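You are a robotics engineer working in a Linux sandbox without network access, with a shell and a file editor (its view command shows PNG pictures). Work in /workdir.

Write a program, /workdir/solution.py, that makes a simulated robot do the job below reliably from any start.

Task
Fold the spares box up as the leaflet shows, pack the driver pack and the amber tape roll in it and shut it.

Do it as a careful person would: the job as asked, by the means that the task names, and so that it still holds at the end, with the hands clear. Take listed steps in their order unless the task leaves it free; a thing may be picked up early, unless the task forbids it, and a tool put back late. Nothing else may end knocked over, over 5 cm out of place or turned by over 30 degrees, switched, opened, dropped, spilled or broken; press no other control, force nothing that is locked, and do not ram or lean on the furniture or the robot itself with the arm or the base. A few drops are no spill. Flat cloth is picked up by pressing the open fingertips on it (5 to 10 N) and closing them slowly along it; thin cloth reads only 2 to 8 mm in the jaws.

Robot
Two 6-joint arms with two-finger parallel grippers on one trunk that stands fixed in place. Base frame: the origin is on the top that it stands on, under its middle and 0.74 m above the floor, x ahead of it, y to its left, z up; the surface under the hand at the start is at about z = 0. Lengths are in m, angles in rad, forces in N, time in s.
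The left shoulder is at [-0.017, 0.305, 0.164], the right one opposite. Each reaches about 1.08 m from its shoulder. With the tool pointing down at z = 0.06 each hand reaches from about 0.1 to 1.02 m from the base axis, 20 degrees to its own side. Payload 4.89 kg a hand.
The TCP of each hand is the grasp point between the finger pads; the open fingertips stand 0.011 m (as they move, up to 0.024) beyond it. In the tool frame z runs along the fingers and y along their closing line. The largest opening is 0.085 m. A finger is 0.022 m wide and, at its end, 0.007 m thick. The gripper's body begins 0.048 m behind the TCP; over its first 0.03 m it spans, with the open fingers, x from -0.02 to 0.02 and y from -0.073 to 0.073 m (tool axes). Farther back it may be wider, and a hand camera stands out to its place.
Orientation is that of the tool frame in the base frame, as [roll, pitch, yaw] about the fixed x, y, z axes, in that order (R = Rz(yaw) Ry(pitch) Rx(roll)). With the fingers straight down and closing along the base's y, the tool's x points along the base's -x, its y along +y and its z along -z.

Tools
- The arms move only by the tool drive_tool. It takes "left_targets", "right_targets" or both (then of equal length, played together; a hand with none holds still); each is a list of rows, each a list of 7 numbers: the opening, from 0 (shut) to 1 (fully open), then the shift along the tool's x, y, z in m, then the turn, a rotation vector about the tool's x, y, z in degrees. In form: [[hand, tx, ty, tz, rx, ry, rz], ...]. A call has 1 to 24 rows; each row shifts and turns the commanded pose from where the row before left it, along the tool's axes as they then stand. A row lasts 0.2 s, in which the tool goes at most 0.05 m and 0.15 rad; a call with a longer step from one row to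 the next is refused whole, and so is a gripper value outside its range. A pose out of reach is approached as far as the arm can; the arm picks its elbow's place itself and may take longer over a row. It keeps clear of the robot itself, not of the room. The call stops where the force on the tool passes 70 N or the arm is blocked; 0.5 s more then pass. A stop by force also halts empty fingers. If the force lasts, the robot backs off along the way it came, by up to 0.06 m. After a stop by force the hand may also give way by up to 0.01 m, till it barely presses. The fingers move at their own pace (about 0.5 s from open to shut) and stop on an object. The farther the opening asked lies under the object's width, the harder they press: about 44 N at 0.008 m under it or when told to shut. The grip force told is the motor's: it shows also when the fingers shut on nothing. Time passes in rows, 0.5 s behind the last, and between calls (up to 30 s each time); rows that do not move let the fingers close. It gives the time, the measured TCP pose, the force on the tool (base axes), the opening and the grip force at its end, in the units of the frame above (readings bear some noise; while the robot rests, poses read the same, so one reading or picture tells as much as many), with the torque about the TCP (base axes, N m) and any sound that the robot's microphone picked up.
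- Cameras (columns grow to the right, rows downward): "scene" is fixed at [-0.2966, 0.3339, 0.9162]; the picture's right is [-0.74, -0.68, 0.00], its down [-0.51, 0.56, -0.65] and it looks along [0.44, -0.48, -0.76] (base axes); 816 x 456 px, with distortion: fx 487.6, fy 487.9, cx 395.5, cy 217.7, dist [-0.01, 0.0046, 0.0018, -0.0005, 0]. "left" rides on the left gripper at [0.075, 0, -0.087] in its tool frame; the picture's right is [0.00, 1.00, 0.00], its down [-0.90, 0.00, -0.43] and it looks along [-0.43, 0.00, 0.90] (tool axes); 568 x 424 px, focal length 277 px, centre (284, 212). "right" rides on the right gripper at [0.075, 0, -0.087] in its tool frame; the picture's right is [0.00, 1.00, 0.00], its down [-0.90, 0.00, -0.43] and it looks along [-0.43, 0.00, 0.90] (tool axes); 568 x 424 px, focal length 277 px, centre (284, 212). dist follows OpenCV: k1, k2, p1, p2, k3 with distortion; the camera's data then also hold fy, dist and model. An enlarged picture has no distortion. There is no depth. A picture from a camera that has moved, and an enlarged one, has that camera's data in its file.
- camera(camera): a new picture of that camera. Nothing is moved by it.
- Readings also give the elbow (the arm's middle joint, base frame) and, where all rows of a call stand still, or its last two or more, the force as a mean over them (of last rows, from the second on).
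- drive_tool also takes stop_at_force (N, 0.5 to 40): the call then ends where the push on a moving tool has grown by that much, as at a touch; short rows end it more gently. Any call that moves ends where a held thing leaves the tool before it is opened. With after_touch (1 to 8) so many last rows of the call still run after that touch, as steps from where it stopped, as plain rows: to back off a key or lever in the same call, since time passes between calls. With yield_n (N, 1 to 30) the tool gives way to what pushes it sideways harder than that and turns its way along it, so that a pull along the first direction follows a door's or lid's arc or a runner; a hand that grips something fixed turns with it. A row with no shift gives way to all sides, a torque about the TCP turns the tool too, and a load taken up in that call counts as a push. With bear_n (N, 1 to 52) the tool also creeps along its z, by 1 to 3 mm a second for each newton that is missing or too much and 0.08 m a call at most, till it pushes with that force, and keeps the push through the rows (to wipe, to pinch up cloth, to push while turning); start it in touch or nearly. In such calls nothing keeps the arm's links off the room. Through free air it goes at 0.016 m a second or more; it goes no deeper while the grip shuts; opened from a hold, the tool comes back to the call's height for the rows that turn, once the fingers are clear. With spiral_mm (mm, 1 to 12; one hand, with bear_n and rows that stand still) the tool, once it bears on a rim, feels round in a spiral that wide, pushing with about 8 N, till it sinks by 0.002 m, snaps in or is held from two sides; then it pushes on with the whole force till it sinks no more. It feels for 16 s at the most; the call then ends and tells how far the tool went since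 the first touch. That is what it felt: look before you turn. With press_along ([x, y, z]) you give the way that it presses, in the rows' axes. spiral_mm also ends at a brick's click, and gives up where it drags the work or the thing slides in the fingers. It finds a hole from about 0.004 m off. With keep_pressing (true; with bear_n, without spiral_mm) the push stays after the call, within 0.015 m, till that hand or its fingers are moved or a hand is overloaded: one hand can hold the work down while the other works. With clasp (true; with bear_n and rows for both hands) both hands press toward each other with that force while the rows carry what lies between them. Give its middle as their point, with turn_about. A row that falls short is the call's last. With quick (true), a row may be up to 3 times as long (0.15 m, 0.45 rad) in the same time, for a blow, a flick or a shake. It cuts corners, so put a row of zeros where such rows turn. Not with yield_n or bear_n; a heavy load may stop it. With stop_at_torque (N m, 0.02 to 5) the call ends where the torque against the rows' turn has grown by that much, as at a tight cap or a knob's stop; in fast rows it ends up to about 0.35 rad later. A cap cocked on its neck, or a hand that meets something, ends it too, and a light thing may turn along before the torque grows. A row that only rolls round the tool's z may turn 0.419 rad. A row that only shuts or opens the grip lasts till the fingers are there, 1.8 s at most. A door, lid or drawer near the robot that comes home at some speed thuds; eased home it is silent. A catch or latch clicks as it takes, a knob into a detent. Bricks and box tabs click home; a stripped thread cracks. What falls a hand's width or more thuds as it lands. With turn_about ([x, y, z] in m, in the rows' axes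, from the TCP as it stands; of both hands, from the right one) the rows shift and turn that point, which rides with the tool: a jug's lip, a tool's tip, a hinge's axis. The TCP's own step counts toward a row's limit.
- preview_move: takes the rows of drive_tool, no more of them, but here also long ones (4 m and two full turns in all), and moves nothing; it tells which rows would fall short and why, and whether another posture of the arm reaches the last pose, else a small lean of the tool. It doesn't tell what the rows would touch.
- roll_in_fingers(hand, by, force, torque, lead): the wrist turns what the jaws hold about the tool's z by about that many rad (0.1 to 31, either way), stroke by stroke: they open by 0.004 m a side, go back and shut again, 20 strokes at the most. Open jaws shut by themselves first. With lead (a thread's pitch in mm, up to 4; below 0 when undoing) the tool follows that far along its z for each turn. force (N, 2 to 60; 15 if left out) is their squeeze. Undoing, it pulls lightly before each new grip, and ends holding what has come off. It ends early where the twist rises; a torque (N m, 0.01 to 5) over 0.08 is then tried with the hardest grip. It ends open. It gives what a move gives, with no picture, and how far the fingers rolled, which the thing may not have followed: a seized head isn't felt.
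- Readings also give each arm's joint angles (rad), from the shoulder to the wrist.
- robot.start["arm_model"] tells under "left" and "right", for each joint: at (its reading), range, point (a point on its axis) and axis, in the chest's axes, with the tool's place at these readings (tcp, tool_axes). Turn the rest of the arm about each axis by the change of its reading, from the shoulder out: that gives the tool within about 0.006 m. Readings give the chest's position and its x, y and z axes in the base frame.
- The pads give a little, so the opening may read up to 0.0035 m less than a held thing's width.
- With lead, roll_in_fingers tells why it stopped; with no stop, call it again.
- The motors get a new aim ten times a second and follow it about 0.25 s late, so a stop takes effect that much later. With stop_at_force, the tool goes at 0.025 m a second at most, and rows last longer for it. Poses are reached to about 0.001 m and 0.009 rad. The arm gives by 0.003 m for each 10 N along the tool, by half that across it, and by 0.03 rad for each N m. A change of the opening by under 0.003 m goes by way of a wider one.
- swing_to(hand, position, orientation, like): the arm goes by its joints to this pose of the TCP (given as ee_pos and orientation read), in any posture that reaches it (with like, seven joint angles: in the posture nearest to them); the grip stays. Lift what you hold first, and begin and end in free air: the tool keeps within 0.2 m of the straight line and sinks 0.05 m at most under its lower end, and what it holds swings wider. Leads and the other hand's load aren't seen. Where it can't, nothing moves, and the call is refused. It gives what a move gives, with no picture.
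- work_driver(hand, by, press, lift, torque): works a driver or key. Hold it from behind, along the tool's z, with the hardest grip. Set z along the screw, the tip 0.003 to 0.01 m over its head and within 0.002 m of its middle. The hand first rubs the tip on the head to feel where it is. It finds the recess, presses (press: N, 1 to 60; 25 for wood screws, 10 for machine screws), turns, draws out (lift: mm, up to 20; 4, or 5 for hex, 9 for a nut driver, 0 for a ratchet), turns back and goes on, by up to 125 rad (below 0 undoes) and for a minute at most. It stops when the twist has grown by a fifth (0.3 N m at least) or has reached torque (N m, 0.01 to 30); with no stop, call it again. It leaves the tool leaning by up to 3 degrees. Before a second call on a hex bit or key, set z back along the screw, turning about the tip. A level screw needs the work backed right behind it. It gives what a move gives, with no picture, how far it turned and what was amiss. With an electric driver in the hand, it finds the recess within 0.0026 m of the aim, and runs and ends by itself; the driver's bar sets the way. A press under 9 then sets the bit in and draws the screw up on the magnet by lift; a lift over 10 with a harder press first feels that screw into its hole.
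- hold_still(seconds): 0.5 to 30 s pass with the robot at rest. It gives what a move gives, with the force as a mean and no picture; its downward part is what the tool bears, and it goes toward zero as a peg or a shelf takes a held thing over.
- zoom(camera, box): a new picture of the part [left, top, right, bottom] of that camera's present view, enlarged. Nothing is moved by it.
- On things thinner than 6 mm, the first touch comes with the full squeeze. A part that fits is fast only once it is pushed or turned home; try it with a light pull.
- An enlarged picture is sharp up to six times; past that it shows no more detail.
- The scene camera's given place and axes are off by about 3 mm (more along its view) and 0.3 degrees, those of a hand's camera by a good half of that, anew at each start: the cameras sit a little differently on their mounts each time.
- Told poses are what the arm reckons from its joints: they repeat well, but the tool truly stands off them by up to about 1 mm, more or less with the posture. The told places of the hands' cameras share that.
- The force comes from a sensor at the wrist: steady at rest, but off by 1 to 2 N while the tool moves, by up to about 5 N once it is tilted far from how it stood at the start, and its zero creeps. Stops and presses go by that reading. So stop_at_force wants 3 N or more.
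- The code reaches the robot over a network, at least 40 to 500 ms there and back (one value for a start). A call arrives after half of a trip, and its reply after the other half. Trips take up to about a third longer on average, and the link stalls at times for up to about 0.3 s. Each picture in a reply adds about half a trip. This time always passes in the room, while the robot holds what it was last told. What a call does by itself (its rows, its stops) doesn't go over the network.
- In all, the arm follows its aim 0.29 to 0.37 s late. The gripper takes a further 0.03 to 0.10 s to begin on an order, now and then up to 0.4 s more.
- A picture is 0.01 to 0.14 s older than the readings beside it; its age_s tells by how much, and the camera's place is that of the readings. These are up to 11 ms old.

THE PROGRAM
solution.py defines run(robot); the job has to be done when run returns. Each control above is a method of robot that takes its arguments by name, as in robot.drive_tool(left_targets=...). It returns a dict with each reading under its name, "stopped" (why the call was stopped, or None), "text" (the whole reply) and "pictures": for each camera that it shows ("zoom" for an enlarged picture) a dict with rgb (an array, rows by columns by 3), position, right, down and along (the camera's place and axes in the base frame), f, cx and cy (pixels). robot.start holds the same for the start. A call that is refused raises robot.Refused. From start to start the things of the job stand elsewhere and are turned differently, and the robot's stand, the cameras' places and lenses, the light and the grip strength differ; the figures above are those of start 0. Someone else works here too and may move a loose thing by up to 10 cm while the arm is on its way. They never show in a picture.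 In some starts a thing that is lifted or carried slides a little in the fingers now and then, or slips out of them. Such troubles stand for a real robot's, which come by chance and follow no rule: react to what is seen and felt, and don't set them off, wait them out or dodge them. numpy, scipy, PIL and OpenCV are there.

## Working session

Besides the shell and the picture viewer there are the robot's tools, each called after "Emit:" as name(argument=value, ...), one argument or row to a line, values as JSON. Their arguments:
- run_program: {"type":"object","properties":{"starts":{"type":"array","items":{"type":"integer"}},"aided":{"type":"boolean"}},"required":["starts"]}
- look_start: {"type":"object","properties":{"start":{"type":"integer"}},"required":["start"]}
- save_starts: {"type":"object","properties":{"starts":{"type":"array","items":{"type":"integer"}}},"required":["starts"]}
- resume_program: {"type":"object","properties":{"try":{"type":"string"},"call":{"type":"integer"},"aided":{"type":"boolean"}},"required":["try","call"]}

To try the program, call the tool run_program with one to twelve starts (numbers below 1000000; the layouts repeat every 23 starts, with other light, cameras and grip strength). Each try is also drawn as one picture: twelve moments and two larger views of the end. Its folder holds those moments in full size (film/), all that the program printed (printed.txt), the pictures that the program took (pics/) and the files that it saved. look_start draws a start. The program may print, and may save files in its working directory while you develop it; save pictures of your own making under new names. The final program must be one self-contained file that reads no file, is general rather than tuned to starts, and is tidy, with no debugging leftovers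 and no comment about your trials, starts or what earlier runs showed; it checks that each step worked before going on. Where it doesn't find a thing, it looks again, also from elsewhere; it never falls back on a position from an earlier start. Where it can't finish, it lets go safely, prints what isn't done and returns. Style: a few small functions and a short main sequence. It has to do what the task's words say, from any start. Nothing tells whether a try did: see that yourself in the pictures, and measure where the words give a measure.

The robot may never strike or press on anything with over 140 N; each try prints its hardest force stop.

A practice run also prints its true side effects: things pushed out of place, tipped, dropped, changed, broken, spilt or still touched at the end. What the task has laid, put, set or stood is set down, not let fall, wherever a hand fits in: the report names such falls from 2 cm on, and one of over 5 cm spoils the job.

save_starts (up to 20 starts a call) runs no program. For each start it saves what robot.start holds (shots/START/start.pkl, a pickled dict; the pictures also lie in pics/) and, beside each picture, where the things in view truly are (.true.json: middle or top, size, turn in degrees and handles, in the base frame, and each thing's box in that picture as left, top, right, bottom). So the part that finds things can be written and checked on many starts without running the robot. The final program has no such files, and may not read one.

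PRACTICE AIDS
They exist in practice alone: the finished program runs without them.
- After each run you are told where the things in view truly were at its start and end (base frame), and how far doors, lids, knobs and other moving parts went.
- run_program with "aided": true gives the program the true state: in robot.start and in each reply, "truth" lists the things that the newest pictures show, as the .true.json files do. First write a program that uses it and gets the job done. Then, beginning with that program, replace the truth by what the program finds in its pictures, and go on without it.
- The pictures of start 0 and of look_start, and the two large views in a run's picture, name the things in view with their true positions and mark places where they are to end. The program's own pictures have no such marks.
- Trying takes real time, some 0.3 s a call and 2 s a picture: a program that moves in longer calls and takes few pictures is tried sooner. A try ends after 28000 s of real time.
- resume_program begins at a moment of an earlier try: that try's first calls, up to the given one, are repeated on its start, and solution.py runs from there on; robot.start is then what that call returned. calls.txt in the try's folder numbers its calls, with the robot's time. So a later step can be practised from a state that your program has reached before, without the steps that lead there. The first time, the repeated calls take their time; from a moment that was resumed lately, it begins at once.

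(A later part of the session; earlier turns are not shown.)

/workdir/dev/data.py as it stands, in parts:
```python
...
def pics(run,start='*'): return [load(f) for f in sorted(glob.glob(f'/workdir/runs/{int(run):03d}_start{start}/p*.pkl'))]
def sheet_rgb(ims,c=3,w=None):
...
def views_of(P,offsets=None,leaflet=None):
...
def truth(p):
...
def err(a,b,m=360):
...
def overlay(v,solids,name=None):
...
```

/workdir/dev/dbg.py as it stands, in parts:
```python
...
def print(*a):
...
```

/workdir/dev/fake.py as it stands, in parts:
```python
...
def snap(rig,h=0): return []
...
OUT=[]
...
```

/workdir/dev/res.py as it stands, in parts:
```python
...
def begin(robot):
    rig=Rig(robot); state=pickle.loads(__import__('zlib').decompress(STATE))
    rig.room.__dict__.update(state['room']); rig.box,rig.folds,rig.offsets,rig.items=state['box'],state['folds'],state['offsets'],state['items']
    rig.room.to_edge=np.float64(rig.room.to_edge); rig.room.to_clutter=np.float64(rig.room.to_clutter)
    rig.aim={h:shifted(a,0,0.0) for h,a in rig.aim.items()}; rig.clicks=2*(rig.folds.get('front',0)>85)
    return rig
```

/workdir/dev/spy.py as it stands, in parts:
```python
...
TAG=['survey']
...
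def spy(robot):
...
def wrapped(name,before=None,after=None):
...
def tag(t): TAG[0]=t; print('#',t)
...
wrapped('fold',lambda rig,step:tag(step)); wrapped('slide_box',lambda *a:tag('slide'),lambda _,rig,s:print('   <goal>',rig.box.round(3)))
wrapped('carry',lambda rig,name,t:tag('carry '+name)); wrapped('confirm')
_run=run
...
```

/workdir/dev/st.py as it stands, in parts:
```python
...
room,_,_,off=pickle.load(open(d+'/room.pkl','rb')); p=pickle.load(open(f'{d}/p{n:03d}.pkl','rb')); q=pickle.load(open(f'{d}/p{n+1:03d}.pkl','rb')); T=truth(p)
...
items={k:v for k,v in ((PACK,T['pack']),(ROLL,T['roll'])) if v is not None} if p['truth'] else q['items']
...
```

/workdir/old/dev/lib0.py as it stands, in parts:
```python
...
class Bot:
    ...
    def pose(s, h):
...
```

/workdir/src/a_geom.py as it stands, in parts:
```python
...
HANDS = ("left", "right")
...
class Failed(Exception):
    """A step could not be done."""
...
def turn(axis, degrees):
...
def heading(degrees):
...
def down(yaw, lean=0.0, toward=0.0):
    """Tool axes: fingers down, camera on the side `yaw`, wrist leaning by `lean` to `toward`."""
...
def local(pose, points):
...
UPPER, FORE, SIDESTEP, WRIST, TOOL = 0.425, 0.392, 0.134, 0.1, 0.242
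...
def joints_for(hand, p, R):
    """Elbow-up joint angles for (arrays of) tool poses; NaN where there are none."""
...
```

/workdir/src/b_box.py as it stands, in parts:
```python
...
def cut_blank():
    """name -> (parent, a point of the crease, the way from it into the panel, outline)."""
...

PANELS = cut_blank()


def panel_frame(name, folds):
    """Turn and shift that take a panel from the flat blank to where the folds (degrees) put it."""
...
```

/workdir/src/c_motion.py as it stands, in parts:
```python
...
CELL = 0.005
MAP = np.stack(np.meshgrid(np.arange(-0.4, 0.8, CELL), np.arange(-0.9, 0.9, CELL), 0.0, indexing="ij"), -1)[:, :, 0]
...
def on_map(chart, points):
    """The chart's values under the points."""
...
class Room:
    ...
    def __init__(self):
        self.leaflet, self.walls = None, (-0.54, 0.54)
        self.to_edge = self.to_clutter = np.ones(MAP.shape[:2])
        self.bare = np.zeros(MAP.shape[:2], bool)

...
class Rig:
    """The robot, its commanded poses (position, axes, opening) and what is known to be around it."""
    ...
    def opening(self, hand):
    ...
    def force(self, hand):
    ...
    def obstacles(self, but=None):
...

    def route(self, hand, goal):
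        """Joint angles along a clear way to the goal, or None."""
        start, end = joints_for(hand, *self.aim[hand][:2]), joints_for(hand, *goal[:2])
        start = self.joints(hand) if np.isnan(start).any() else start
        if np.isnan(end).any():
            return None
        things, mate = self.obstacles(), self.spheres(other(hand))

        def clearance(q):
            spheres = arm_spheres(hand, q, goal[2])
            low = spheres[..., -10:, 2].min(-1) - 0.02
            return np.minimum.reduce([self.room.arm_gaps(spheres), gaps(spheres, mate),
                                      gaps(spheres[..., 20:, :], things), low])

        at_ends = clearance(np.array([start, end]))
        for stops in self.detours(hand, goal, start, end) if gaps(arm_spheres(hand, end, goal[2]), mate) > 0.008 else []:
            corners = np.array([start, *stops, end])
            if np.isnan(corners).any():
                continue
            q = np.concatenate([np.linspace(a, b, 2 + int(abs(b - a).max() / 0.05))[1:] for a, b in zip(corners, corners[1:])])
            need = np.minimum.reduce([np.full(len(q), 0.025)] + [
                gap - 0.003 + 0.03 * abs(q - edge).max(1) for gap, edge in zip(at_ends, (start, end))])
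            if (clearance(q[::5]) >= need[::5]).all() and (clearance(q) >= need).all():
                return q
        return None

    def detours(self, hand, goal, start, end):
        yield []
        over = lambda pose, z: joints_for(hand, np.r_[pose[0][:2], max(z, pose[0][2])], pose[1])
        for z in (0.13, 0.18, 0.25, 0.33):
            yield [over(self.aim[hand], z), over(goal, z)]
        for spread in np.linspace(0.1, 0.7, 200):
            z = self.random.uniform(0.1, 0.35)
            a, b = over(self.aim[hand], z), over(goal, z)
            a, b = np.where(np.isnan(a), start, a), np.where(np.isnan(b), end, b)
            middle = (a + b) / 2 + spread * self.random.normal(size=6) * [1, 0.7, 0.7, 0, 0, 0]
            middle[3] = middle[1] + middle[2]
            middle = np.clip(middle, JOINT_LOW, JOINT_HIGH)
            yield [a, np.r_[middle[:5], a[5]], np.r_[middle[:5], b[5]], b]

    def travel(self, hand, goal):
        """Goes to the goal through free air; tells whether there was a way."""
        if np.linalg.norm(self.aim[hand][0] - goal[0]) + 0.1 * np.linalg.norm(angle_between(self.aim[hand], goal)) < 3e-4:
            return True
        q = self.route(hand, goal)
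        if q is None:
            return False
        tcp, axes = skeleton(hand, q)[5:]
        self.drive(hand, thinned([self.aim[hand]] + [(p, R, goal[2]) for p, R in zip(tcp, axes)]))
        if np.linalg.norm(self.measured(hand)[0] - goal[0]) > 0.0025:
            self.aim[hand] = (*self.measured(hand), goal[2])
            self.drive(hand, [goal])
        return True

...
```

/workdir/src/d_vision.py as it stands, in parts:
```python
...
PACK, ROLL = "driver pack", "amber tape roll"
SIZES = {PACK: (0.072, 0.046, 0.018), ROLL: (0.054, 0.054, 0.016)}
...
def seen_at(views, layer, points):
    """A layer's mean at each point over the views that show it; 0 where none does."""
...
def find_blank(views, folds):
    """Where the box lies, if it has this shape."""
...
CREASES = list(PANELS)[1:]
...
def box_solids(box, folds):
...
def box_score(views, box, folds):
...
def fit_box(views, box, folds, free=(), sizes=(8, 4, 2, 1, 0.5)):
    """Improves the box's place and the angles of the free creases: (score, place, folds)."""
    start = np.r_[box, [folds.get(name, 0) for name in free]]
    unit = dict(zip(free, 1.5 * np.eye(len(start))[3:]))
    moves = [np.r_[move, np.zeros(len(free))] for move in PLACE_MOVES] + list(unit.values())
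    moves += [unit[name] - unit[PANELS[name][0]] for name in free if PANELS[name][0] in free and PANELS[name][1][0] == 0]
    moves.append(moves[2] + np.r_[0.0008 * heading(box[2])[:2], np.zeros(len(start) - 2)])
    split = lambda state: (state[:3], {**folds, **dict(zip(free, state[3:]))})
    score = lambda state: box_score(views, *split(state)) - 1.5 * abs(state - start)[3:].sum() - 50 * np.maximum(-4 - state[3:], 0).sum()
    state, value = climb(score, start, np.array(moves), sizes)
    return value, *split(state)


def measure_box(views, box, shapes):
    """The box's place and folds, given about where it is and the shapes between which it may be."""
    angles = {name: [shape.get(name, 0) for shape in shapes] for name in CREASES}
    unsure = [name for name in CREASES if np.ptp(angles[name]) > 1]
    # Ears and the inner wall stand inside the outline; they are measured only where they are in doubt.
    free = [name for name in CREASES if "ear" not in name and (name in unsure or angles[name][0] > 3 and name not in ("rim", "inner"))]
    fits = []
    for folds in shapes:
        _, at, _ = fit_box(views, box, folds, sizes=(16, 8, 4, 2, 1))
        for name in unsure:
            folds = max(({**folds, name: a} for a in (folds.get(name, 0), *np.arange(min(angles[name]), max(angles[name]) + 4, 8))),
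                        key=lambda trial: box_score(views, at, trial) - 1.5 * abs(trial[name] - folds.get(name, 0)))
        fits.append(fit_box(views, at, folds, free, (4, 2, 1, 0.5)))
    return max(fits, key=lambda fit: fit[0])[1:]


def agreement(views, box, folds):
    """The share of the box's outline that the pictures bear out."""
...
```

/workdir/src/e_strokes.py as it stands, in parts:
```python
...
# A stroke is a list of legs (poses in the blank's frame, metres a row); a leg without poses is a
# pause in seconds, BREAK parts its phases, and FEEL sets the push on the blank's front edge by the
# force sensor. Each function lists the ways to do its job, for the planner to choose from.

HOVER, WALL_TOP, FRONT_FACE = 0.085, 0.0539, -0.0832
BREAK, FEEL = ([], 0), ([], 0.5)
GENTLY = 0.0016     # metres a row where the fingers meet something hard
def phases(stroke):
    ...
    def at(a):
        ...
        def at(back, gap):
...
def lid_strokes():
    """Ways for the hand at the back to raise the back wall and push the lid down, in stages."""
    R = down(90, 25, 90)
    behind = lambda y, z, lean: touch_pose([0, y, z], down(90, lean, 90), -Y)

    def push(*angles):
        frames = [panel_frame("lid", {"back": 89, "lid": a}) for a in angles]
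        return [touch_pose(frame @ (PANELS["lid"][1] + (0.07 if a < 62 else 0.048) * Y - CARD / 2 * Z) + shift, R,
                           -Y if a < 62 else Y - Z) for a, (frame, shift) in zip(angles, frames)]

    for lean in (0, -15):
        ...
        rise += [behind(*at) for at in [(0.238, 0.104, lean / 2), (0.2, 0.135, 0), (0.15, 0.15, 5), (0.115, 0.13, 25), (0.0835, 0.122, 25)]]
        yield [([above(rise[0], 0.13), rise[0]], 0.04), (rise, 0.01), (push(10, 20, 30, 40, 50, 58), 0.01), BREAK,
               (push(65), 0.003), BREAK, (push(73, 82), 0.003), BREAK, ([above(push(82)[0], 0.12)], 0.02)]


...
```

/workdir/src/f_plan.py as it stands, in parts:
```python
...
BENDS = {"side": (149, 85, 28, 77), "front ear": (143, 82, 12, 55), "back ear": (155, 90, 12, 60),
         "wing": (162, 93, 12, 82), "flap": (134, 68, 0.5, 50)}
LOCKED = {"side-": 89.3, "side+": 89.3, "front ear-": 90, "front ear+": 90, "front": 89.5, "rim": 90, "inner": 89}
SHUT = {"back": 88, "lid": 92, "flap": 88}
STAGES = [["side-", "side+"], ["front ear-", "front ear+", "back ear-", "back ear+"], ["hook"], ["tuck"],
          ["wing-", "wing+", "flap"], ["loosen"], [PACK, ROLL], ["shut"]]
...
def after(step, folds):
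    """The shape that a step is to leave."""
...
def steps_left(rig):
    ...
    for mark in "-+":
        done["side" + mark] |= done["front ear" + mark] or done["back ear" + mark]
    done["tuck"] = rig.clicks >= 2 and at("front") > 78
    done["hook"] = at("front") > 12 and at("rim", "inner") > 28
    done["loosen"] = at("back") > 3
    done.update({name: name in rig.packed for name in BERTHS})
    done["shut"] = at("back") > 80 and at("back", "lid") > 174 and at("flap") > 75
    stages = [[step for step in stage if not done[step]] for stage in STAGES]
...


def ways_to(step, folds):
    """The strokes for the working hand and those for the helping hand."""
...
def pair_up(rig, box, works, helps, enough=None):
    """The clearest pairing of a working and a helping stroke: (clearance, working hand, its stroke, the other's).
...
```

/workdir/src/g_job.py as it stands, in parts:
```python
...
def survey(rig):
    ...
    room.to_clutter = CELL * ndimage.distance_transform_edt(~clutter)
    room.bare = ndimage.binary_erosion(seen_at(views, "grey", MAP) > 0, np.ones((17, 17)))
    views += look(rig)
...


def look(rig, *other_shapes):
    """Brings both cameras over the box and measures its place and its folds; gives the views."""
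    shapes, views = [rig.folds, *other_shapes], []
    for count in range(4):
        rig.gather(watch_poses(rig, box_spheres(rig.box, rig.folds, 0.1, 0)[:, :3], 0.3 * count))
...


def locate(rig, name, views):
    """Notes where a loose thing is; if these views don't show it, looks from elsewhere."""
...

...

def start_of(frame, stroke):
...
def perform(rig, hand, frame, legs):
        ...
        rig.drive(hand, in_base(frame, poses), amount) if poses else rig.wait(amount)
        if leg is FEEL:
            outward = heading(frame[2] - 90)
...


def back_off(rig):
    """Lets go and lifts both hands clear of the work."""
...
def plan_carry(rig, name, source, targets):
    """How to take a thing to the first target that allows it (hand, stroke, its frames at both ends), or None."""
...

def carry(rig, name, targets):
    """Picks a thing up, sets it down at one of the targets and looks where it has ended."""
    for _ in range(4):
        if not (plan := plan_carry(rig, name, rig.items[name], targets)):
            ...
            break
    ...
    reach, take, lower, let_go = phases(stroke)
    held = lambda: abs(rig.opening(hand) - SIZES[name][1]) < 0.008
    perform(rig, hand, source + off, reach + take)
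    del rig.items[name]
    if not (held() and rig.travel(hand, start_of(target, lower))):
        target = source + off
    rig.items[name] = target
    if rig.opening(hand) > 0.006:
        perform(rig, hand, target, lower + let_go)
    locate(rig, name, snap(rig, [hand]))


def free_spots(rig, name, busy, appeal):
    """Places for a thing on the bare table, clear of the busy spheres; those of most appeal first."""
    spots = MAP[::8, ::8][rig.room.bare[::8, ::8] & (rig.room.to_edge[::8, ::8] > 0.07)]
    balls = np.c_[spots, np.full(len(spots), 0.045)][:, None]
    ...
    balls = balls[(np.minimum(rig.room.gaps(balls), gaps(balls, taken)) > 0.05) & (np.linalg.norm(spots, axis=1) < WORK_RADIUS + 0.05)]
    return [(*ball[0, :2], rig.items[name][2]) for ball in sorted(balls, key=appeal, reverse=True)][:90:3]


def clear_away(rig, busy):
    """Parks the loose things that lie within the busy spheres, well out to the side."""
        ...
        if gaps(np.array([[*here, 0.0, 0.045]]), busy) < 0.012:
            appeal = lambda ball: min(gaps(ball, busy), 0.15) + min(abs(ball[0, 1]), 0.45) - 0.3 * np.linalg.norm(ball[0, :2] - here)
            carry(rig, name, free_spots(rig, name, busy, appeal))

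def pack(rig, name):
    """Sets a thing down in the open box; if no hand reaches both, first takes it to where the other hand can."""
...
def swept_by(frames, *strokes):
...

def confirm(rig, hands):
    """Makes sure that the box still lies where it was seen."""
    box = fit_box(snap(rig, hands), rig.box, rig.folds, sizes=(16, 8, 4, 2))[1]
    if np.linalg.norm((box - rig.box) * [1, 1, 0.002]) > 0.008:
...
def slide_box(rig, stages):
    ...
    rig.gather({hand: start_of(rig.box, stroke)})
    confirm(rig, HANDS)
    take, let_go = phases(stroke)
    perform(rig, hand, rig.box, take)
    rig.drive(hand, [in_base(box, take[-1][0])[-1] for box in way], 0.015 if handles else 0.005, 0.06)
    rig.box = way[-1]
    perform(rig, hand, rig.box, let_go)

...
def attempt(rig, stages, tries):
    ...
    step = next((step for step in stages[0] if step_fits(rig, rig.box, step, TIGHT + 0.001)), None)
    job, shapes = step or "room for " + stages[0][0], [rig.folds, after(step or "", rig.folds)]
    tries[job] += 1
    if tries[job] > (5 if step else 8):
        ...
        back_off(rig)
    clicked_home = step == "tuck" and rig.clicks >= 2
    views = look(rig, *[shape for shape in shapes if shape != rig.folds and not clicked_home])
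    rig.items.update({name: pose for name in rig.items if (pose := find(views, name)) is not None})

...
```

```bash
cd /workdir/dev; cat >> spy.py <<'E'
def after_plan(r,rig,name,source,targets):
    if r and TAG[0].startswith('carry'): print('   <plan>',r[0],np.round(r[2],3),np.round(r[3],3),'lean',round(np.degrees(np.arccos(-r[1][0][0][0][1][2,2]))))
wrapped('plan_carry',None,after_plan)
_travel=Rig.travel
def travel(rig,hand,goal):
    ok=_travel(rig,hand,goal)
    if rig.aim[hand][2]==0 and rig.opening(hand)>0.004: print('   <carried>',ok,round(rig.opening(hand),4))
    return ok
Rig.travel=travel
E
./at 82 5 tuck; cat > t2.py <<'E'
def _run(robot):
    rig=begin(robot); print(rig.items)
    _, hand, stroke, hold = pair_up(rig, rig.box, *map(Choice, ways_to('tuck', rig.folds)))
    clear_away(rig, swept_by([rig.box], stroke))
E
./b spy state res t2; python3 data.py 82 5 64 65 98 99 106 107
```

```text
297 691.8 s camera carry driver pack [  0.21    0.161 142.927] {'side-': 83, 'side+': 84, 'front ear-': 82, 'back ear-': 72, 'front ear+': 82, 'back ear+': 80, 'front': 28, 'rim': 50, 'inner': -2}
```

View /workdir/tmp/a.png

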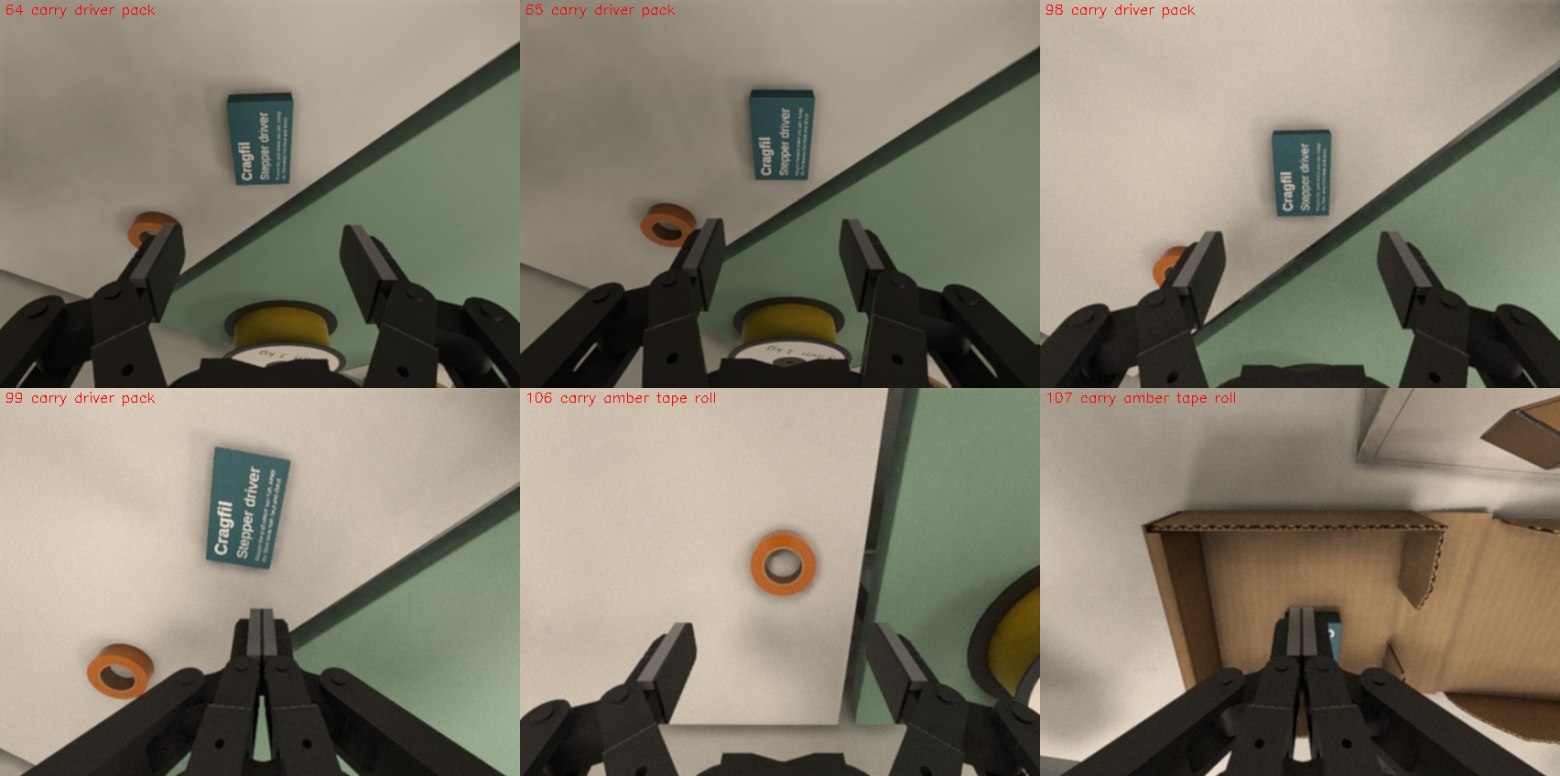

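Emit:
resume_program(
  try="082_start5",
  call=297,
  aided=true,
)

```text
start 5: the program ran to its end; ended at 751 s after 36 calls; force stops 0; side effects: none; picture: runs/086_start5/film.png
truly, at the start (base frame, m): spares box middle [0.085, -0.178, 0.002], turned -158.0 degrees; driver pack middle [0.192, 0.1, 0.009], turned -141.0 degrees; amber tape roll middle [0.067, 0.233, 0.008], turned 121.0 degrees; box leaflet middle [0.42, -0.084, 0.133], turned -80.0 degrees; motor carton middle [0.63, -0.74, 0.06], turned -94.0 degrees; spares box left side middle [0.189, -0.136, 0.002], turned to 0.0 degrees (shut 90.0, open 0.0); spares box left front ear middle [0.148, -0.036, 0.002], turned to -0.0 degrees (shut 90.0, open 0.0); spares box left back ear middle [0.229, -0.235, 0.002], turned to 0.0 degrees (shut 90.0, open 0.0); spares box left lid wing middle [0.26, -0.337, 0.002], turned to 0.0 degrees (shut 90.0, open 0.0); spares box lid middle [0.164, -0.372, 0.002], turned to 0.0 degrees (shut 90.0, open 0.0); spares box front wall middle [0.045, -0.079, 0.002], turned to -0.0 degrees (shut 90.0, open 0.0); spares box wall top middle [0.034, -0.052, 0.002], turned to -0.0 degrees (shut 90.0, open 0.0); spares box back wall middle [0.126, -0.278, 0.002], turned to -0.0 degrees (shut 90.0, open 0.0)
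truly, at the end (base frame, m): spares box middle [0.21, 0.162, 0.002], turned 143.0 degrees; driver pack middle [0.361, 0.422, 0.009], turned -132.0 degrees; spares box inside top [0.209, 0.16, 0.003], turned 143.0 degrees; amber tape roll middle [0.521, 0.42, 0.008], turned -105.0 degrees; spares box inner wall middle [0.29, 0.268, 0.058], turned to 1.4 degrees (shut 90.0, open 0.0); spares box left front ear middle [0.308, 0.191, 0.03], turned to 82.7 degrees (shut 90.0, open 0.0); spares box right side middle [0.138, 0.215, 0.027], turned to 84.0 degrees (shut 90.0, open 0.0); spares box left side middle [0.281, 0.108, 0.027], turned to 82.8 degrees (shut 90.0, open 0.0); spares box right back ear middle [0.114, 0.135, 0.03], turned to 88.7 degrees (shut 90.0, open 0.0); spares box left back ear middle [0.211, 0.062, 0.03], turned to 88.7 degrees (shut 90.0, open 0.0); spares box back wall middle [0.145, 0.076, 0.002], turned to -0.0 degrees (shut 90.0, open 0.0)
truly, parts that move: spares box left side turns from 90 (shut) to 0 (open) degrees: 0 at the start, 0 to 143.1 on the way, 82.8 at the end; spares box left front ear turns from 90 (shut) to 0 (open) degrees: -0 at the start, -19.5 to 139.9 on the way, 82.7 at the end; spares box left back ear turns from 90 (shut) to 0 (open) degrees: 0 at the start, -19.5 to 148.9 on the way, 88.7 at the end; spares box left lid wing turns from 90 (shut) to 0 (open) degrees: 0 at the start, 0 to 0.3 on the way, 0.2 at the end; spares box lid turns from 90 (shut) to 0 (open) degrees: 0 at the start, -0.2 to 0.6 on the way, 0 at the end; spares box front wall turns from 90 (shut) to 0 (open) degrees: -0 at the start, -0.1 to 66.6 on the way, 29.4 at the end; spares box wall top turns from 90 (shut) to 0 (open) degrees: -0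 at the start, -0 to 81.8 on the way, 46.6 at the end; spares box back wall turns from 90 (shut) to 0 (open) degrees: -0 at the start, -0.5 to 2.2 on the way, -0 at the end
```

```bash
cd /workdir/dev; ./l
```

```text
#### /workdir/runs/086_start5
{'driver pack': array([   0.361,    0.421, -133.   ]), 'amber tape roll': array([   0.521,    0.42 , -105.   ])}
# carry driver pack <plan> right [   0.361    0.421 -133.   ] [ 0.36 -0.46 47.  ] lean 15 <pack p0> [ 0.358  0.419 48.   ] 3.5,-0.8,1.0 <carried> False 0.046 <pack p1> [ 0.36   0.421 47.6  ] 1.3,-1.5,-0.4
# carry driver pack <plan> right [ 0.36   0.421 47.6  ] [  0.36  -0.46 227.6 ] lean 15 <pack p2> [ 0.36  0.42 48.  ] 2.1,-0.8,0.0 <carried> False 0.046 <pack p3> [ 0.361  0.42  48.   ] 1.3,-1.5,0.0
# carry driver pack <plan> right [ 0.361  0.42  48.   ] [  0.36  -0.46 228.  ] lean 15 <pack p4> [ 0.361  0.421 47.6  ] 0.6,-2.2,-0.4 <carried> False 0.046 <pack p5> [ 0.36   0.423 48.8  ] -0.1,-1.4,0.8
end t 750.6 cpu 5
```

```bash
cd /workdir; python3 - <<'E'
def sub(p,*pairs):
    s=open(p).read()
    for a,b in zip(pairs[::2],pairs[1::2]):
        assert s.count(a)==1,(p,a,s.count(a)); s=s.replace(a,b)
    open(p,'w').write(s)
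open('dev/ed.py','w').write('''def sub(p,*pairs):
    p='/workdir/'+p; s=open(p).read()
    for a,b in zip(pairs[::2],pairs[1::2]):
        assert s.count(a)==1,(p,a,s.count(a)); s=s.replace(a,b)
    open(p,'w').write(s)
''')
sub('src/c_motion.py',
'''        self.bare = np.zeros(MAP.shape[:2], bool)''','''        self.bare_around = np.zeros(MAP.shape[:2])''',
'''        yield []
        over = lambda pose, z: joints_for(hand, np.r_[pose[0][:2], max(z, pose[0][2])], pose[1])
        for z in (0.13, 0.18, 0.25, 0.33):
            yield [over(self.aim[hand], z), over(goal, z)]
        for spread in np.linspace(0.1, 0.7, 200):
            z = self.random.uniform(0.1, 0.35)
            a, b = over(self.aim[hand], z), over(goal, z)
            a, b = np.where(np.isnan(a), start, a), np.where(np.isnan(b), end, b)
''','''        def over(z):
            for (p, R, _), q in ((self.aim[hand], start), (goal, end)):
                rise = max(z - p[2], 0)
                raised = joints_for(hand, p + rise * Z, R)
                yield np.where(np.isnan(raised), q - rise / (UPPER + FORE) * np.array([0, 1, 0, 1, 0, 0]), raised)

        yield []
        for z in (0.13, 0.18, 0.25, 0.33):
            yield list(over(z))
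        for spread in np.linspace(0.1, 0.7, 200):
            a, b = over(self.random.uniform(0.1, 0.35))
''')
sub('src/d_vision.py',
'''    unsure = [name for name in CREASES if np.ptp(angles[name]) > 1]
    # Ears and the inner wall stand inside the outline; they are measured only where they are in doubt.
    free = [name for name in CREASES if "ear" not in name and (name in unsure or angles[name][0] > 3 and name not in ("rim", "inner"))]
    fits = []
    for folds in shapes:
''','''    fits = []
    for folds in shapes:
        fixed = list(LOCKED) * (folds.get("inner") == LOCKED["inner"]) + ["wing-", "wing+", "flap"] * (folds.get("lid", 0) > 75)
        unsure = [name for name in CREASES if np.ptp(angles[name]) > 1 and name not in fixed]
        # Ears and the inner wall stand inside the outline; they are measured only where they are in doubt.
        free = [name for name in CREASES if "ear" not in name and name not in fixed
                and (name in unsure or angles[name][0] > 3 and name not in ("rim", "inner"))]
''')
sub('src/b_box.py','''PANELS = cut_blank()
''','''PANELS = cut_blank()
LOCKED = {"side-": 89.5, "side+": 89.5, "front ear-": 90, "front ear+": 90, "front": 89.5, "rim": 90, "inner": 89}
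SHUT = {"back": 88, "lid": 92, "flap": 88}
''')
sub('src/f_plan.py','''LOCKED = {"side-": 89.3, "side+": 89.3, "front ear-": 90, "front ear+": 90, "front": 89.5, "rim": 90, "inner": 89}
SHUT = {"back": 88, "lid": 92, "flap": 88}
''','',
'"wing": (162, 93, 12, 82)','"wing": (162, 93, 12, 90)',
'''        done["side" + mark] |= done["front ear" + mark] or done["back ear" + mark]
''','''        done["side" + mark] |= done["front ear" + mark] or done["back ear" + mark]
    for step in ("wing-", "wing+", "flap", "loosen"):
        done[step] = done.get(step) or at("back") > 3 or rig.packed
''','''    done["loosen"] = at("back") > 3
''','',
'''at("back", "lid") > 174 and at("flap") > 75''','''at("back", "lid") > 174''')
sub('src/e_strokes.py','''# pause in seconds, BREAK parts its phases, and FEEL sets the push on the blank's front edge by the
# force sensor. Each function lists the ways to do its job, for the planner to choose from.''',
'''# pause in seconds. BREAK parts its phases, FEEL sets the push on the blank's front edge by the force
# sensor, and EASY makes sure that nothing is jammed. Each function lists the ways to do its job,
# for the planner to choose from.''',
'BREAK, FEEL = ([], 0), ([], 0.5)','BREAK, FEEL, EASY = ([], 0), ([], 0.5), ([], 0.5)',
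'(push(10, 20, 30, 40, 50, 58), 0.01), BREAK,','(push(10, 20, 30, 40, 50, 58), 0.01), EASY, BREAK,')
sub('src/g_job.py',
'''    room.bare = ndimage.binary_erosion(seen_at(views, "grey", MAP) > 0, np.ones((17, 17)))''',
'''    room.bare_around = CELL * ndimage.distance_transform_edt((seen_at(views, "grey", MAP) > 0) & (room.to_edge > 0))''',
'''EDGE_PUSH, ARM_STIFFNESS = 10.5, 3200.0     # N, N/m''','''EDGE_PUSH, JAMMED, ARM_STIFFNESS = 10.5, 25.0, 3200.0     # N, N, N/m''',
'''        if leg is FEEL:
            outward = heading(frame[2] - 90)
            frame = frame + outward * ((rig.force(hand) - unloaded) @ outward - EDGE_PUSH) / ARM_STIFFNESS
''','''        push, outward = rig.force(hand) - unloaded, heading(frame[2] - 90)
        if leg is FEEL:
            frame = frame + outward * (push @ outward - EDGE_PUSH) / ARM_STIFFNESS
        if leg is EASY and np.linalg.norm(push) > JAMMED:
            raise Failed("the card is jammed")
''',
'''    """Picks a thing up, sets it down at one of the targets and looks where it has ended."""''',
'''    """Takes a thing to one of the targets and looks where it has ended; tells whether it was set down, not lost."""''',
'''    held = lambda: abs(rig.opening(hand) - SIZES[name][1]) < 0.008
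    perform(rig, hand, source + off, reach + take)
    del rig.items[name]
    if not (held() and rig.travel(hand, start_of(target, lower))):
        target = source + off
    rig.items[name] = target
    if rig.opening(hand) > 0.006:
        perform(rig, hand, target, lower + let_go)
    locate(rig, name, snap(rig, [hand]))
''','''    perform(rig, hand, source + off, reach + take)
    if abs(rig.opening(hand) - SIZES[name][1]) > 0.008 or not rig.travel(hand, start_of(target, lower), load=name):
        target = source + off
    if rig.opening(hand) > 0.006:
        rig.items[name] = target
        perform(rig, hand, target, lower)
    if set_down := rig.opening(hand) > 0.006:
        perform(rig, hand, target, let_go)
    else:
        back_off(rig)
    locate(rig, name, snap(rig, [hand]))
    return set_down
''',
'''    spots = MAP[::8, ::8][rig.room.bare[::8, ::8] & (rig.room.to_edge[::8, ::8] > 0.07)]''','''    spots = MAP[::8, ::8][rig.room.bare_around[::8, ::8] > 0.06]''',
'''    return [(*ball[0, :2], rig.items[name][2]) for ball in sorted(balls, key=appeal, reverse=True)][:90:3]''',
'''    balls = sorted(balls, key=lambda ball: -appeal(ball) - 3 * min(on_map(rig.room.bare_around, ball[0]), 0.11))
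    return [(*ball[0, :2], rig.items[name][2]) for ball in balls[:90:3]]''',
'''- 0.3 * np.linalg.norm(ball[0, :2] - here)''','''- 0.4 * np.linalg.norm(ball[0, :2] - here)''',
'''    carry(rig, name, targets)
    if (abs(local(rig.box, [*rig.items[name][:2], 0])) < [0.065, 0.055, 1]).all():
''','''    set_down = carry(rig, name, targets)
    if lies_inside(rig, name) and (set_down or not plan_carry(rig, name, rig.items[name], targets)):
''',
'''def pack(rig, name):''','''def lies_inside(rig, name):
    """Whether a thing lies in the box, clear of where the lid's wings and flap come down."""
    x, y, yaw = rig.items[name]
    half = abs(turn(Z, (yaw - rig.box[2]) * (name == PACK))) @ SIZES[name] / 2
    return (abs(local(rig.box, [x, y, 0]) - 0.007 * Y) + half < [0.08, 0.072, 1]).all()


def pack(rig, name):''')
sub('src/c_motion.py','def route(self, hand, goal):','def route(self, hand, goal, load):','things, mate = self.obstacles(), ','things, mate = self.obstacles(but=load), ',
'def travel(self, hand, goal):','def travel(self, hand, goal, load=None):','q = self.route(hand, goal)','q = self.route(hand, goal, load)')
sub('dev/spy.py','''def travel(rig,hand,goal):
    ok=_travel(rig,hand,goal)
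    if rig.aim[hand][2]==0 and rig.opening(hand)>0.004: print('   <carried>',ok,round(rig.opening(hand),4))''','''def travel(rig,hand,goal,load=None):
    ok=_travel(rig,hand,goal,load)
    if load and not (ok and rig.opening(hand)>0.03): print('  carried',ok,round(rig.opening(hand),4))''',
"wrapped('carry',lambda rig,name,t:tag('carry '+name))","wrapped('carry',lambda rig,name,t:tag('carry '+name),lambda ok,*a: ok or print('  lost'))")
E
cd dev; cat st.py; cat v3.py; head -c 600 lay.py; cat fake.py
```

```text
"""st.py run start pic -> dev/state.py, from the true state at that picture; prints the call number"""
import sys,pickle,zlib,glob,numpy as np
from data import truth,PACK,ROLL,local
d=glob.glob(f'/workdir/runs/{int(sys.argv[1]):03d}_start{sys.argv[2]}')[0]; n=int(sys.argv[3])
room,_,_,off=pickle.load(open(d+'/room.pkl','rb')); p=pickle.load(open(f'{d}/p{n:03d}.pkl','rb')); q=pickle.load(open(f'{d}/p{n+1:03d}.pkl','rb')); T=truth(p)
for k in ('to_edge','to_clutter'): room[k]=np.float16(np.minimum(room[k],0.3).round(2 if k=='to_clutter' else 3))
items={k:v for k,v in ((PACK,T['pack']),(ROLL,T['roll'])) if v is not None} if p['truth'] else q['items']
S=dict(room=room,box=q['box'],folds=q['folds'],offsets=off,items=items)
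open('/workdir/dev/state.py','w').write('\nSTATE=%r\n'%zlib.compress(pickle.dumps(S)))
print([l.strip()[:60] for l in open(d+'/calls.txt') if 'camera' in l][n],q['tag'],q['box'],{k:round(v) for k,v in q['folds'].items()})
from data import *
def e(b,T): return np.r_[turn(Z,-T[2])[:2,:2]@(b-T)[:2]*1000,wrap(b[2]-T[2])]
for arg in sys.argv[1:]:
    P=pics(*arg.split('_')); R={k:[] for k in ('look','look0','hover','hover0','both')}
    for i in range(12,len(P)-1):
        if P[i]['tag']!=P[i-1]['tag'] and not P[i]['tag'].startswith('carry') and not P[i-1]['tag'].startswith('carry'):
            T=truth(P[i+1]); f=P[i]['folds']; f={**f,**{k:v for k,v in T['folds'].items() if 'ear' in k or k in('rim','inner')}}
            for suf,off in (('',P[i]['offsets']),('0',None)):
                A=views_of(P[i-2:i],off,P[i]['leaflet']); B=views_of(P[i:i+2],off,P[i]['leaflet'])
                for k,V in (('look',A),('hover',B),('both',A+B)):
                    if k+suf in R: R[k+suf].append(e(fit_box(V,P[i]['box'],f,sizes=(4,2,1,0.5))[1],T['box']))
    print(arg,len(R['look']))
    for k,v in R.items(): print('  ',k,'mean',np.mean(v,0).round(1),'sd',np.std(v,0).round(1),'max',np.abs(v).max(0).round(1))
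import sys,json,glob,pickle; sys.path.insert(0,'/workdir')
import numpy as np, cv2
src=''.join(open(f).read() for f in sorted(glob.glob('/workdir/src/*.py'))); exec(compile(src,'src','exec'))
def layout(k):
    T={}
    for f in glob.glob(f'/workdir/shots/{k}/pics/*.true.json'):
        for t in json.load(open(f))['things']: T[t['name']]=t
    g=lambda n: None if n not in T else np.array([*T[n]['centre'][:2],T[n]['yaw']],float)
    L=g('box leaflet')
    return dict(box=g('spares box'),pack=g('driver pack'),roll=g('amber tape roll'),leaflet=None if L is None else np.array([*place(L,[0,-0.0965,import sys,json,glob,pickle,time,traceback,multiprocessing as mp
exec(open('/workdir/dev/lay.py').read().split("if __name__")[0])
np.set_printoptions(precision=2,suppress=True,linewidth=200)
class Fake:
    class Refused(Exception): pass
    def __init__(s,k):
        d=pickle.load(open(f'/workdir/shots/{k}/start.pkl','rb')); s.t=0; s.calls=0
        s.P={h:(np.array(d[h+'_ee_pos']),Rotation.from_euler('xyz',d[h+'_orientation']).as_matrix(),0.085) for h in HANDS}; s.start=s.rep()
    def rep(s):
        r={'stopped':None,'text':'click','t':s.t}
        for h,(p,R,g) in s.P.items():
            q=joints_for(h,p,R)
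            r.update({h+'_ee_pos':p,h+'_orientation':Rotation.from_matrix(R).as_euler('xyz'),h+'_opening':g,h+'_contact_force':[0,0,20],h+'_joint angles':np.insert(q,2,0)})
        return r
    def drive_tool(s,**k):
        for h in HANDS:
            for row in k.get(h+'_targets',[]):
                p,R,g=s.P[h]; s.P[h]=(p+R@row[1:4],R@Rotation.from_rotvec(np.radians(row[4:])).as_matrix(),row[0]*0.085); s.t+=0.2
        s.t+=0.7; s.calls+=1; return s.rep()
    def hold_still(s,seconds): s.t+=seconds; return s.rep()
def make(k):
    l=layout(k); rig=Rig(Fake(k)); rig.box=l['box']; rig.room.leaflet=l['leaflet']; y=l['box'][1]
    if k in (1,6):
        rig.room.walls=(-1.5,{1:0.535,6:0.78}[k]); rig.room.to_edge={1:0.29,6:0.39}[k]-MAP[...,0]; rig.room.leaflet=np.array({1:(-0.17,-0.25,95),6:(-0.04,0,85)}[k],float)
    else:
        w={12:-0.58,14:-0.58}.get(k,max(y-0.72,-0.92)); rig.room.walls=(w,1.5); rig.room.to_edge=np.minimum(MAP[...,0]+0.1,w+1.42-MAP[...,1])
        rig.room.to_clutter=np.hypot(np.maximum(0.54-MAP[...,0],0),np.maximum(MAP[...,1]-(w+0.3),0))
    for h in HANDS: rig.drive(h,[shifted(rig.aim[h],(0.42-rig.aim[h][0][2])*Z,0.0)])
    return rig,l
def snap(rig,h=0): return []
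def look(rig,*s):
    rig.gather(watch_poses(rig, box_spheres(rig.box, rig.folds, 0.1, 0)[:, :3])); rig.box=rig.box+rig.random.normal(size=3)*[0.0015,0.0015,0.4]
def confirm(rig,s): pass
def locate(*a): pass
OUT=[]
import builtins
def print(*a): pass
def logged(name,f):
    g=globals()[name]
    def h(rig,*a):
        try: g(rig,*a); OUT.append(f(rig,*a))
        except Failed as e: OUT.append(f' [{name} {a[0] if name!="slide_box" else a[0][0]}: {e}]'); raise
    globals()[name]=h
logged('fold',lambda *a:'.'); logged('slide_box',lambda rig,s:' (%.2f,%.2f,%.0f)'%tuple(rig.box)); logged('carry',lambda rig,n,t:' '+n[-4:]+'>%.2f,%.2f'%tuple(rig.items[n][:2]))
Rig.opening=lambda s,h: s.reading[h+'_opening'] or 0.05
def sim(k):
    rig,l=make(k); OUT[:]=['%d: (%.2f,%.2f,%.0f)'%(k,*rig.box)]; t=time.time(); rig.room.bare=MAP[...,0]<0.6; rig.random=np.random.default_rng(SEED)
    rig.items={n:l[s] for n,s in ((PACK,'pack'),(ROLL,'roll')) if l[s] is not None}
    try:
        look(rig); rig.packed=set(SIZES)-set(rig.items); tries=collections.Counter()
        while st:=steps_left(rig): attempt(rig,st,tries)
    except Exception as e:
        OUT.append(f' FAIL {e!r} {[f.name for f in traceback.extract_tb(e.__traceback__)][1:]}')
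    builtins.print(''.join(OUT),'cpu',round(time.time()-t),'t',round(rig.robot.t),flush=True)
import os; SEED=int(os.environ.get('SEED',0))
if __name__=='__main__':
    with mp.Pool(2) as p: p.map(sim,[int(a) for a in sys.argv[1:]] or range(23),1)
```

```bash
cd /workdir/dev; sed -i "s/^for k in ('to_edge','to_clutter'): room\[k\]=.*/from scipy import ndimage\nif 'bare' in room: room['bare_around']=0.005*ndimage.distance_transform_edt(room.pop('bare')\&(room['to_edge']>0.04))+0.04\nfor k in ('to_edge','to_clutter','bare_around'): room[k]=np.float16(np.minimum(room[k],0.3).round(3 if k=='to_edge' else 2))/" st.py
sed -i "s/rig.room.to_edge=np.float64(rig.room.to_edge);/rig.room.bare_around=np.float64(rig.room.bare_around); rig.room.to_edge=np.float64(rig.room.to_edge);/" res.py
sed -i "s/size=3)\*\[0.0015,0.0015,0.4\]$/size=3)*[0.0015,0.0015,0.4]; return []\ndef find(*a): return None/; s/rig.room.bare=MAP\[...,0\]<0.6/rig.room.bare_around=np.minimum(0.7-MAP[...,0],rig.room.to_edge)/" fake.py
cat > v4.py <<'E'
from data import *
def test(run,start,i,shapes=None,n=2):
    P=pics(run,start)[i-n+1:i+1]; p=P[-1]; V=views_of(P,p['offsets'],p['leaflet']); T=truth(p)
    f={**p['folds'],**LOCKED}; before={**f,'back':6,'lid':0,'flap':68}
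    for guess in (p['box'],T['box']):
        b,g=measure_box(V,guess,[f,before]); print(run,start,i,err(b,T['box']),'a=%.2f'%agreement(V,b,g),{k:(round(T['folds'].get(k,0)),round(g.get(k,0))) for k in ('back','lid','flap','wing-','wing+')})
for a in [(82,2,81),(82,2,105),(82,0,113),(82,4,81),(82,5,129)]: test(*a)
E
python3 v4.py
```

```text
82 2 81 -2.1,3.3,-0.3 a=0.96 {'back': (40, 45), 'lid': (17, 9), 'flap': (68, 73), 'wing-': (94, 95), 'wing+': (80, 84)}
82 2 81 -1.6,2.9,0.0 a=0.96 {'back': (40, 46), 'lid': (17, 8), 'flap': (68, 74), 'wing-': (94, 95), 'wing+': (80, 71)}
82 2 105 2.2,72.6,-4.7 a=0.75 {'back': (46, 44), 'lid': (25, -2), 'flap': (55, 34), 'wing-': (94, 63), 'wing+': (79, 136)}
82 2 105 -1.7,-34.1,-1.2 a=0.75 {'back': (46, 56), 'lid': (25, 28), 'flap': (55, 88), 'wing-': (94, 97), 'wing+': (79, 82)}
82 0 113 -1.1,-0.1,0.5 a=1.00 {'back': (88, 89), 'lid': (92, 92), 'flap': (88, 88), 'wing-': (90, 92), 'wing+': (94, 93)}
82 0 113 -1.0,0.0,0.6 a=1.00 {'back': (88, 89), 'lid': (92, 92), 'flap': (88, 88), 'wing-': (90, 92), 'wing+': (94, 93)}
82 4 81 -0.4,-2.9,0.2 a=1.00 {'back': (88, 90), 'lid': (92, 92), 'flap': (88, 70), 'wing-': (90, 92), 'wing+': (93, 94)}
82 4 81 0.0,-2.5,-0.4 a=1.00 {'back': (88, 90), 'lid': (92, 92), 'flap': (88, 88), 'wing-': (90, 92), 'wing+': (93, 94)}
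82 5 129 0.2,0.3,-0.4 a=0.96 {'back': (88, 90), 'lid': (92, 92), 'flap': (88, 88), 'wing-': (94, 95), 'wing+': (90, 92)}
82 5 129 0.2,0.6,-0.4 a=0.97 {'back': (88, 89), 'lid': (92, 92), 'flap': (88, 88), 'wing-': (94, 95), 'wing+': (90, 92)}
```

```bash
cd /workdir/dev; cat > v4.py <<'E'
from data import *
import time
def test(run,start,i,n=2):
    P=pics(run,start)[i-n+1:i+1]; p=P[-1]; V=views_of(P,p['offsets'],p['leaflet']); T=truth(p)
    f={**p['folds'],**LOCKED,**SHUT}; before={**f,'back':6,'lid':0,'flap':68}; half={k:(f[k]+before[k])/2 for k in f}
    for guess in [p['box']]+[find_blank(V,s) for s in (f,before,half)]:
        t=time.time(); b,g=measure_box(V,guess,[f,before,half]); print(run,start,i,err(guess,T['box']),err(b,T['box']),'a=%.2f'%agreement(V,b,g),round(box_score(V,b,g)),{k:(round(T['folds'].get(k,0)),round(g.get(k,0))) for k in ('back','lid','flap','wing-','wing+')},round(time.time()-t))
    print(agreement(V,T['box'],T['folds']),box_score(V,T['box'],T['folds']))
    sheet_rgb([overlay(v,box_solids(T['box'],T['folds']),l) for l in (None,'card') for v in V],4,380)
for a in [(82,2,107,4)]: test(*a)
E
python3 v4.py
```

```text
82 2 107 -4.7,-128.5,3.5 -1.7,-11.0,-0.7 a=0.90 116901 {'back': (46, 48), 'lid': (25, 28), 'flap': (55, 113), 'wing-': (94, 95), 'wing+': (79, 86)} 7
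82 2 107 -1.9,-36.1,2.0 -2.2,-10.6,-0.8 a=0.90 117097 {'back': (46, 48), 'lid': (25, 27), 'flap': (55, 114), 'wing-': (94, 94), 'wing+': (79, 88)} 7
82 2 107 -4.2,-89.6,179.8 -3.4,-89.6,-179.8 a=0.71 77509 {'back': (46, -8), 'lid': (25, -16), 'flap': (55, 154), 'wing-': (94, 19), 'wing+': (79, 79)} 3
82 2 107 -3.9,-53.4,-0.4 -1.9,-15.0,-0.6 a=0.87 115340 {'back': (46, 55), 'lid': (25, 20), 'flap': (55, 120), 'wing-': (94, 98), 'wing+': (79, 91)} 7
0.9562798092209857 118845.2
```

View /workdir/tmp/a.png

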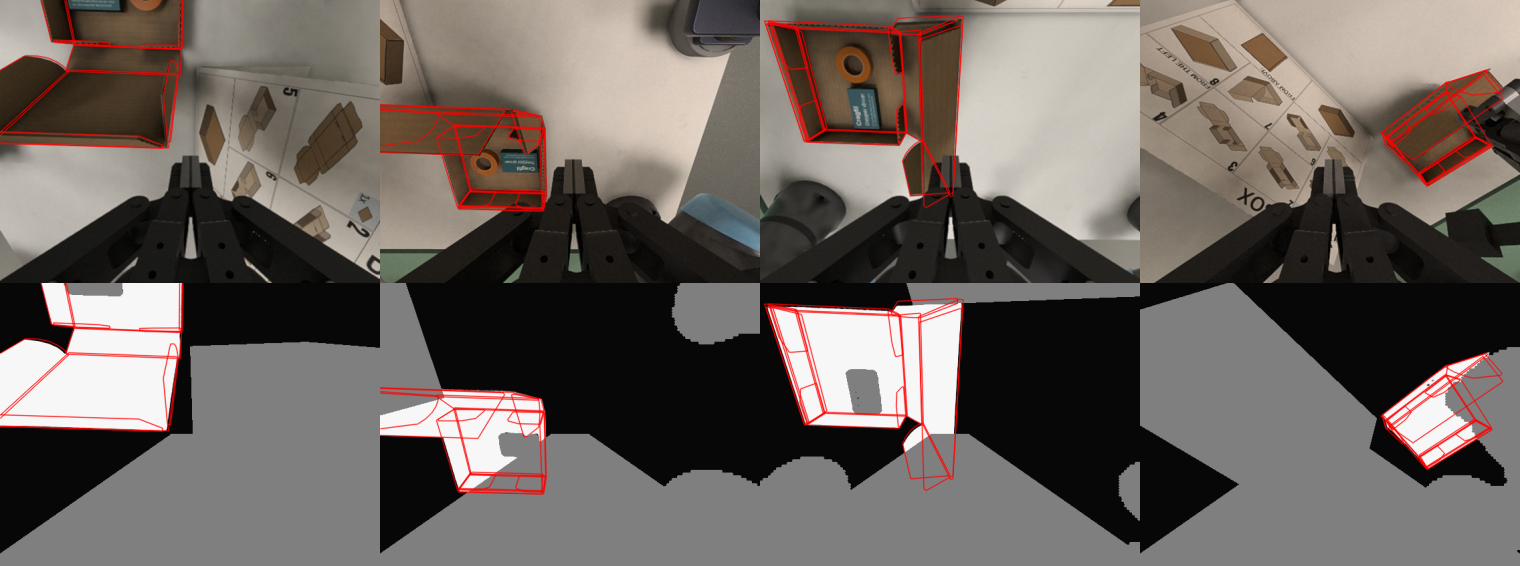

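```bash
cd /workdir/dev; python3 - <<'E'
from ed import sub
sub('src/b_box.py','''SHUT = {"back": 88, "lid": 92, "flap": 88}''','''SHUT = {"back": 88, "lid": 92, "flap": 78}''')
sub('src/d_vision.py','''    score = lambda state: box_score(views, *split(state)) - 1.5 * abs(state - start)[3:].sum() - 50 * np.maximum(-4 - state[3:], 0).sum()
''','''    most = [80 if name == "flap" else 102 for name in free]

    def score(state):
        impossible = state[3:] - np.clip(state[3:], -4, most)
        return box_score(views, *split(state)) - 1.5 * abs(state - start)[3:].sum() - 500 * abs(impossible).sum()

''')
sub('src/g_job.py','''    shapes, views = [rig.folds, *other_shapes], []
''','''    shapes, views = [rig.folds], []
    if before not in (None, rig.folds):
        shapes += [before, {name: (before.get(name, 0) + rig.folds.get(name, 0)) / 2 for name in CREASES}]
''','''def look(rig, *other_shapes):
    """Brings both cameras over the box and measures its place and its folds; gives the views."""''',
'''def look(rig, before=None):
    """Brings both cameras over the box and measures its place and its folds, which may still be as `before`."""''',
'''    job, shapes = step or "room for " + stages[0][0], [rig.folds, after(step or "", rig.folds)]
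''','''    job, before = step or "room for " + stages[0][0], rig.folds
''','''    clicked_home = step == "tuck" and rig.clicks >= 2
    views = look(rig, *[shape for shape in shapes if shape != rig.folds and not clicked_home])
''','''    views = look(rig, None if step == "tuck" and rig.clicks >= 2 else before)
''','''    confirm(rig, HANDS)
    for helping, working in itertools.zip_longest(phases(hold), phases(stroke), fillvalue=[]):
        perform(rig, helper, rig.box, helping)
        perform(rig, hand, rig.box, working)
    rig.folds = after(step, rig.folds)
''','''    confirm(rig)
    rig.folds = after(step, rig.folds)
    for helping, working in itertools.zip_longest(phases(hold), phases(stroke), fillvalue=[]):
        perform(rig, helper, rig.box, helping)
        perform(rig, hand, rig.box, working)
''','''    confirm(rig, HANDS)
    take,''','''    confirm(rig)
    take,''','def confirm(rig, hands):','def confirm(rig):','fit_box(snap(rig, hands), rig.box','fit_box(snap(rig), rig.box')
sub('dev/fake.py','def confirm(rig,s)','def confirm(rig)','''        try: g(rig,*a); OUT.append(f(rig,*a))''','''        try: r=g(rig,*a); OUT.append(f(rig,*a)); return r''')
E
python3 v4.py; timeout 550 python3 fake.py 1 6 21 13 2>&1 | cut -c1-400
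```

```text
82 2 107 -4.7,-128.5,3.5 -2.6,-33.5,-0.9 a=0.74 100095 {'back': (46, 37), 'lid': (25, 50), 'flap': (55, 78), 'wing-': (94, 97), 'wing+': (79, 82)} 5
82 2 107 -1.9,-36.1,2.0 -2.2,-33.1,-0.8 a=0.74 100127 {'back': (46, 35), 'lid': (25, 51), 'flap': (55, 78), 'wing-': (94, 97), 'wing+': (79, 82)} 4
82 2 107 -4.2,-89.6,179.8 -1.0,-37.7,-177.4 a=0.67 71117 {'back': (46, 71), 'lid': (25, 102), 'flap': (55, 78), 'wing-': (94, 97), 'wing+': (79, 82)} 3
82 2 107 -3.9,-53.4,-0.4 -2.3,-33.4,-1.0 a=0.74 100110 {'back': (46, 37), 'lid': (25, 50), 'flap': (55, 78), 'wing-': (94, 97), 'wing+': (79, 82)} 5
0.9562798092209857 118845.2
6: (0.22,0.00,-37). pack>0.24,-0.50 roll>0.16,-0.62 (0.25,-0.04,14)......... (0.24,-0.05,-6).. pack>0.27,-0.05 roll>0.20,-0.05 (0.24,-0.06,4). cpu 22 t 775
1: (0.02,-0.24,-18) pack>-0.04,-0.70 (0.15,-0.21,-18).. (0.15,-0.18,-62)... (0.17,0.09,-3).. (0.16,-0.07,35). (0.21,-0.02,7). (0.05,-0.21,-30). [slide_box ['wing-']: there is no room to fold the box] [slide_box ['wing-']: there is no room to fold the box] [slide_box ['wing-']: there is no room to fold the box] [slide_box ['wing-']: there is no room to fold the box] [slide_box ['wing-']: there is n
21: (0.06,-0.17,-157) pack>0.36,0.42 roll>0.52,0.42 (0.11,0.17,-157). (0.20,0.14,-186)... (0.22,-0.03,-193)... (0.22,0.02,-199).. (0.27,0.15,-210)... pack>0.24,0.16 roll>0.31,0.13. cpu 22 t 907
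13: (0.03,-0.17,176) pack>0.48,0.42 roll>0.40,-0.46 (0.20,0.12,177).... (0.35,0.20,139).. pack>0.28,0.42...... pack>0.33,0.22 roll>0.39,0.18. cpu 15 t 843
```

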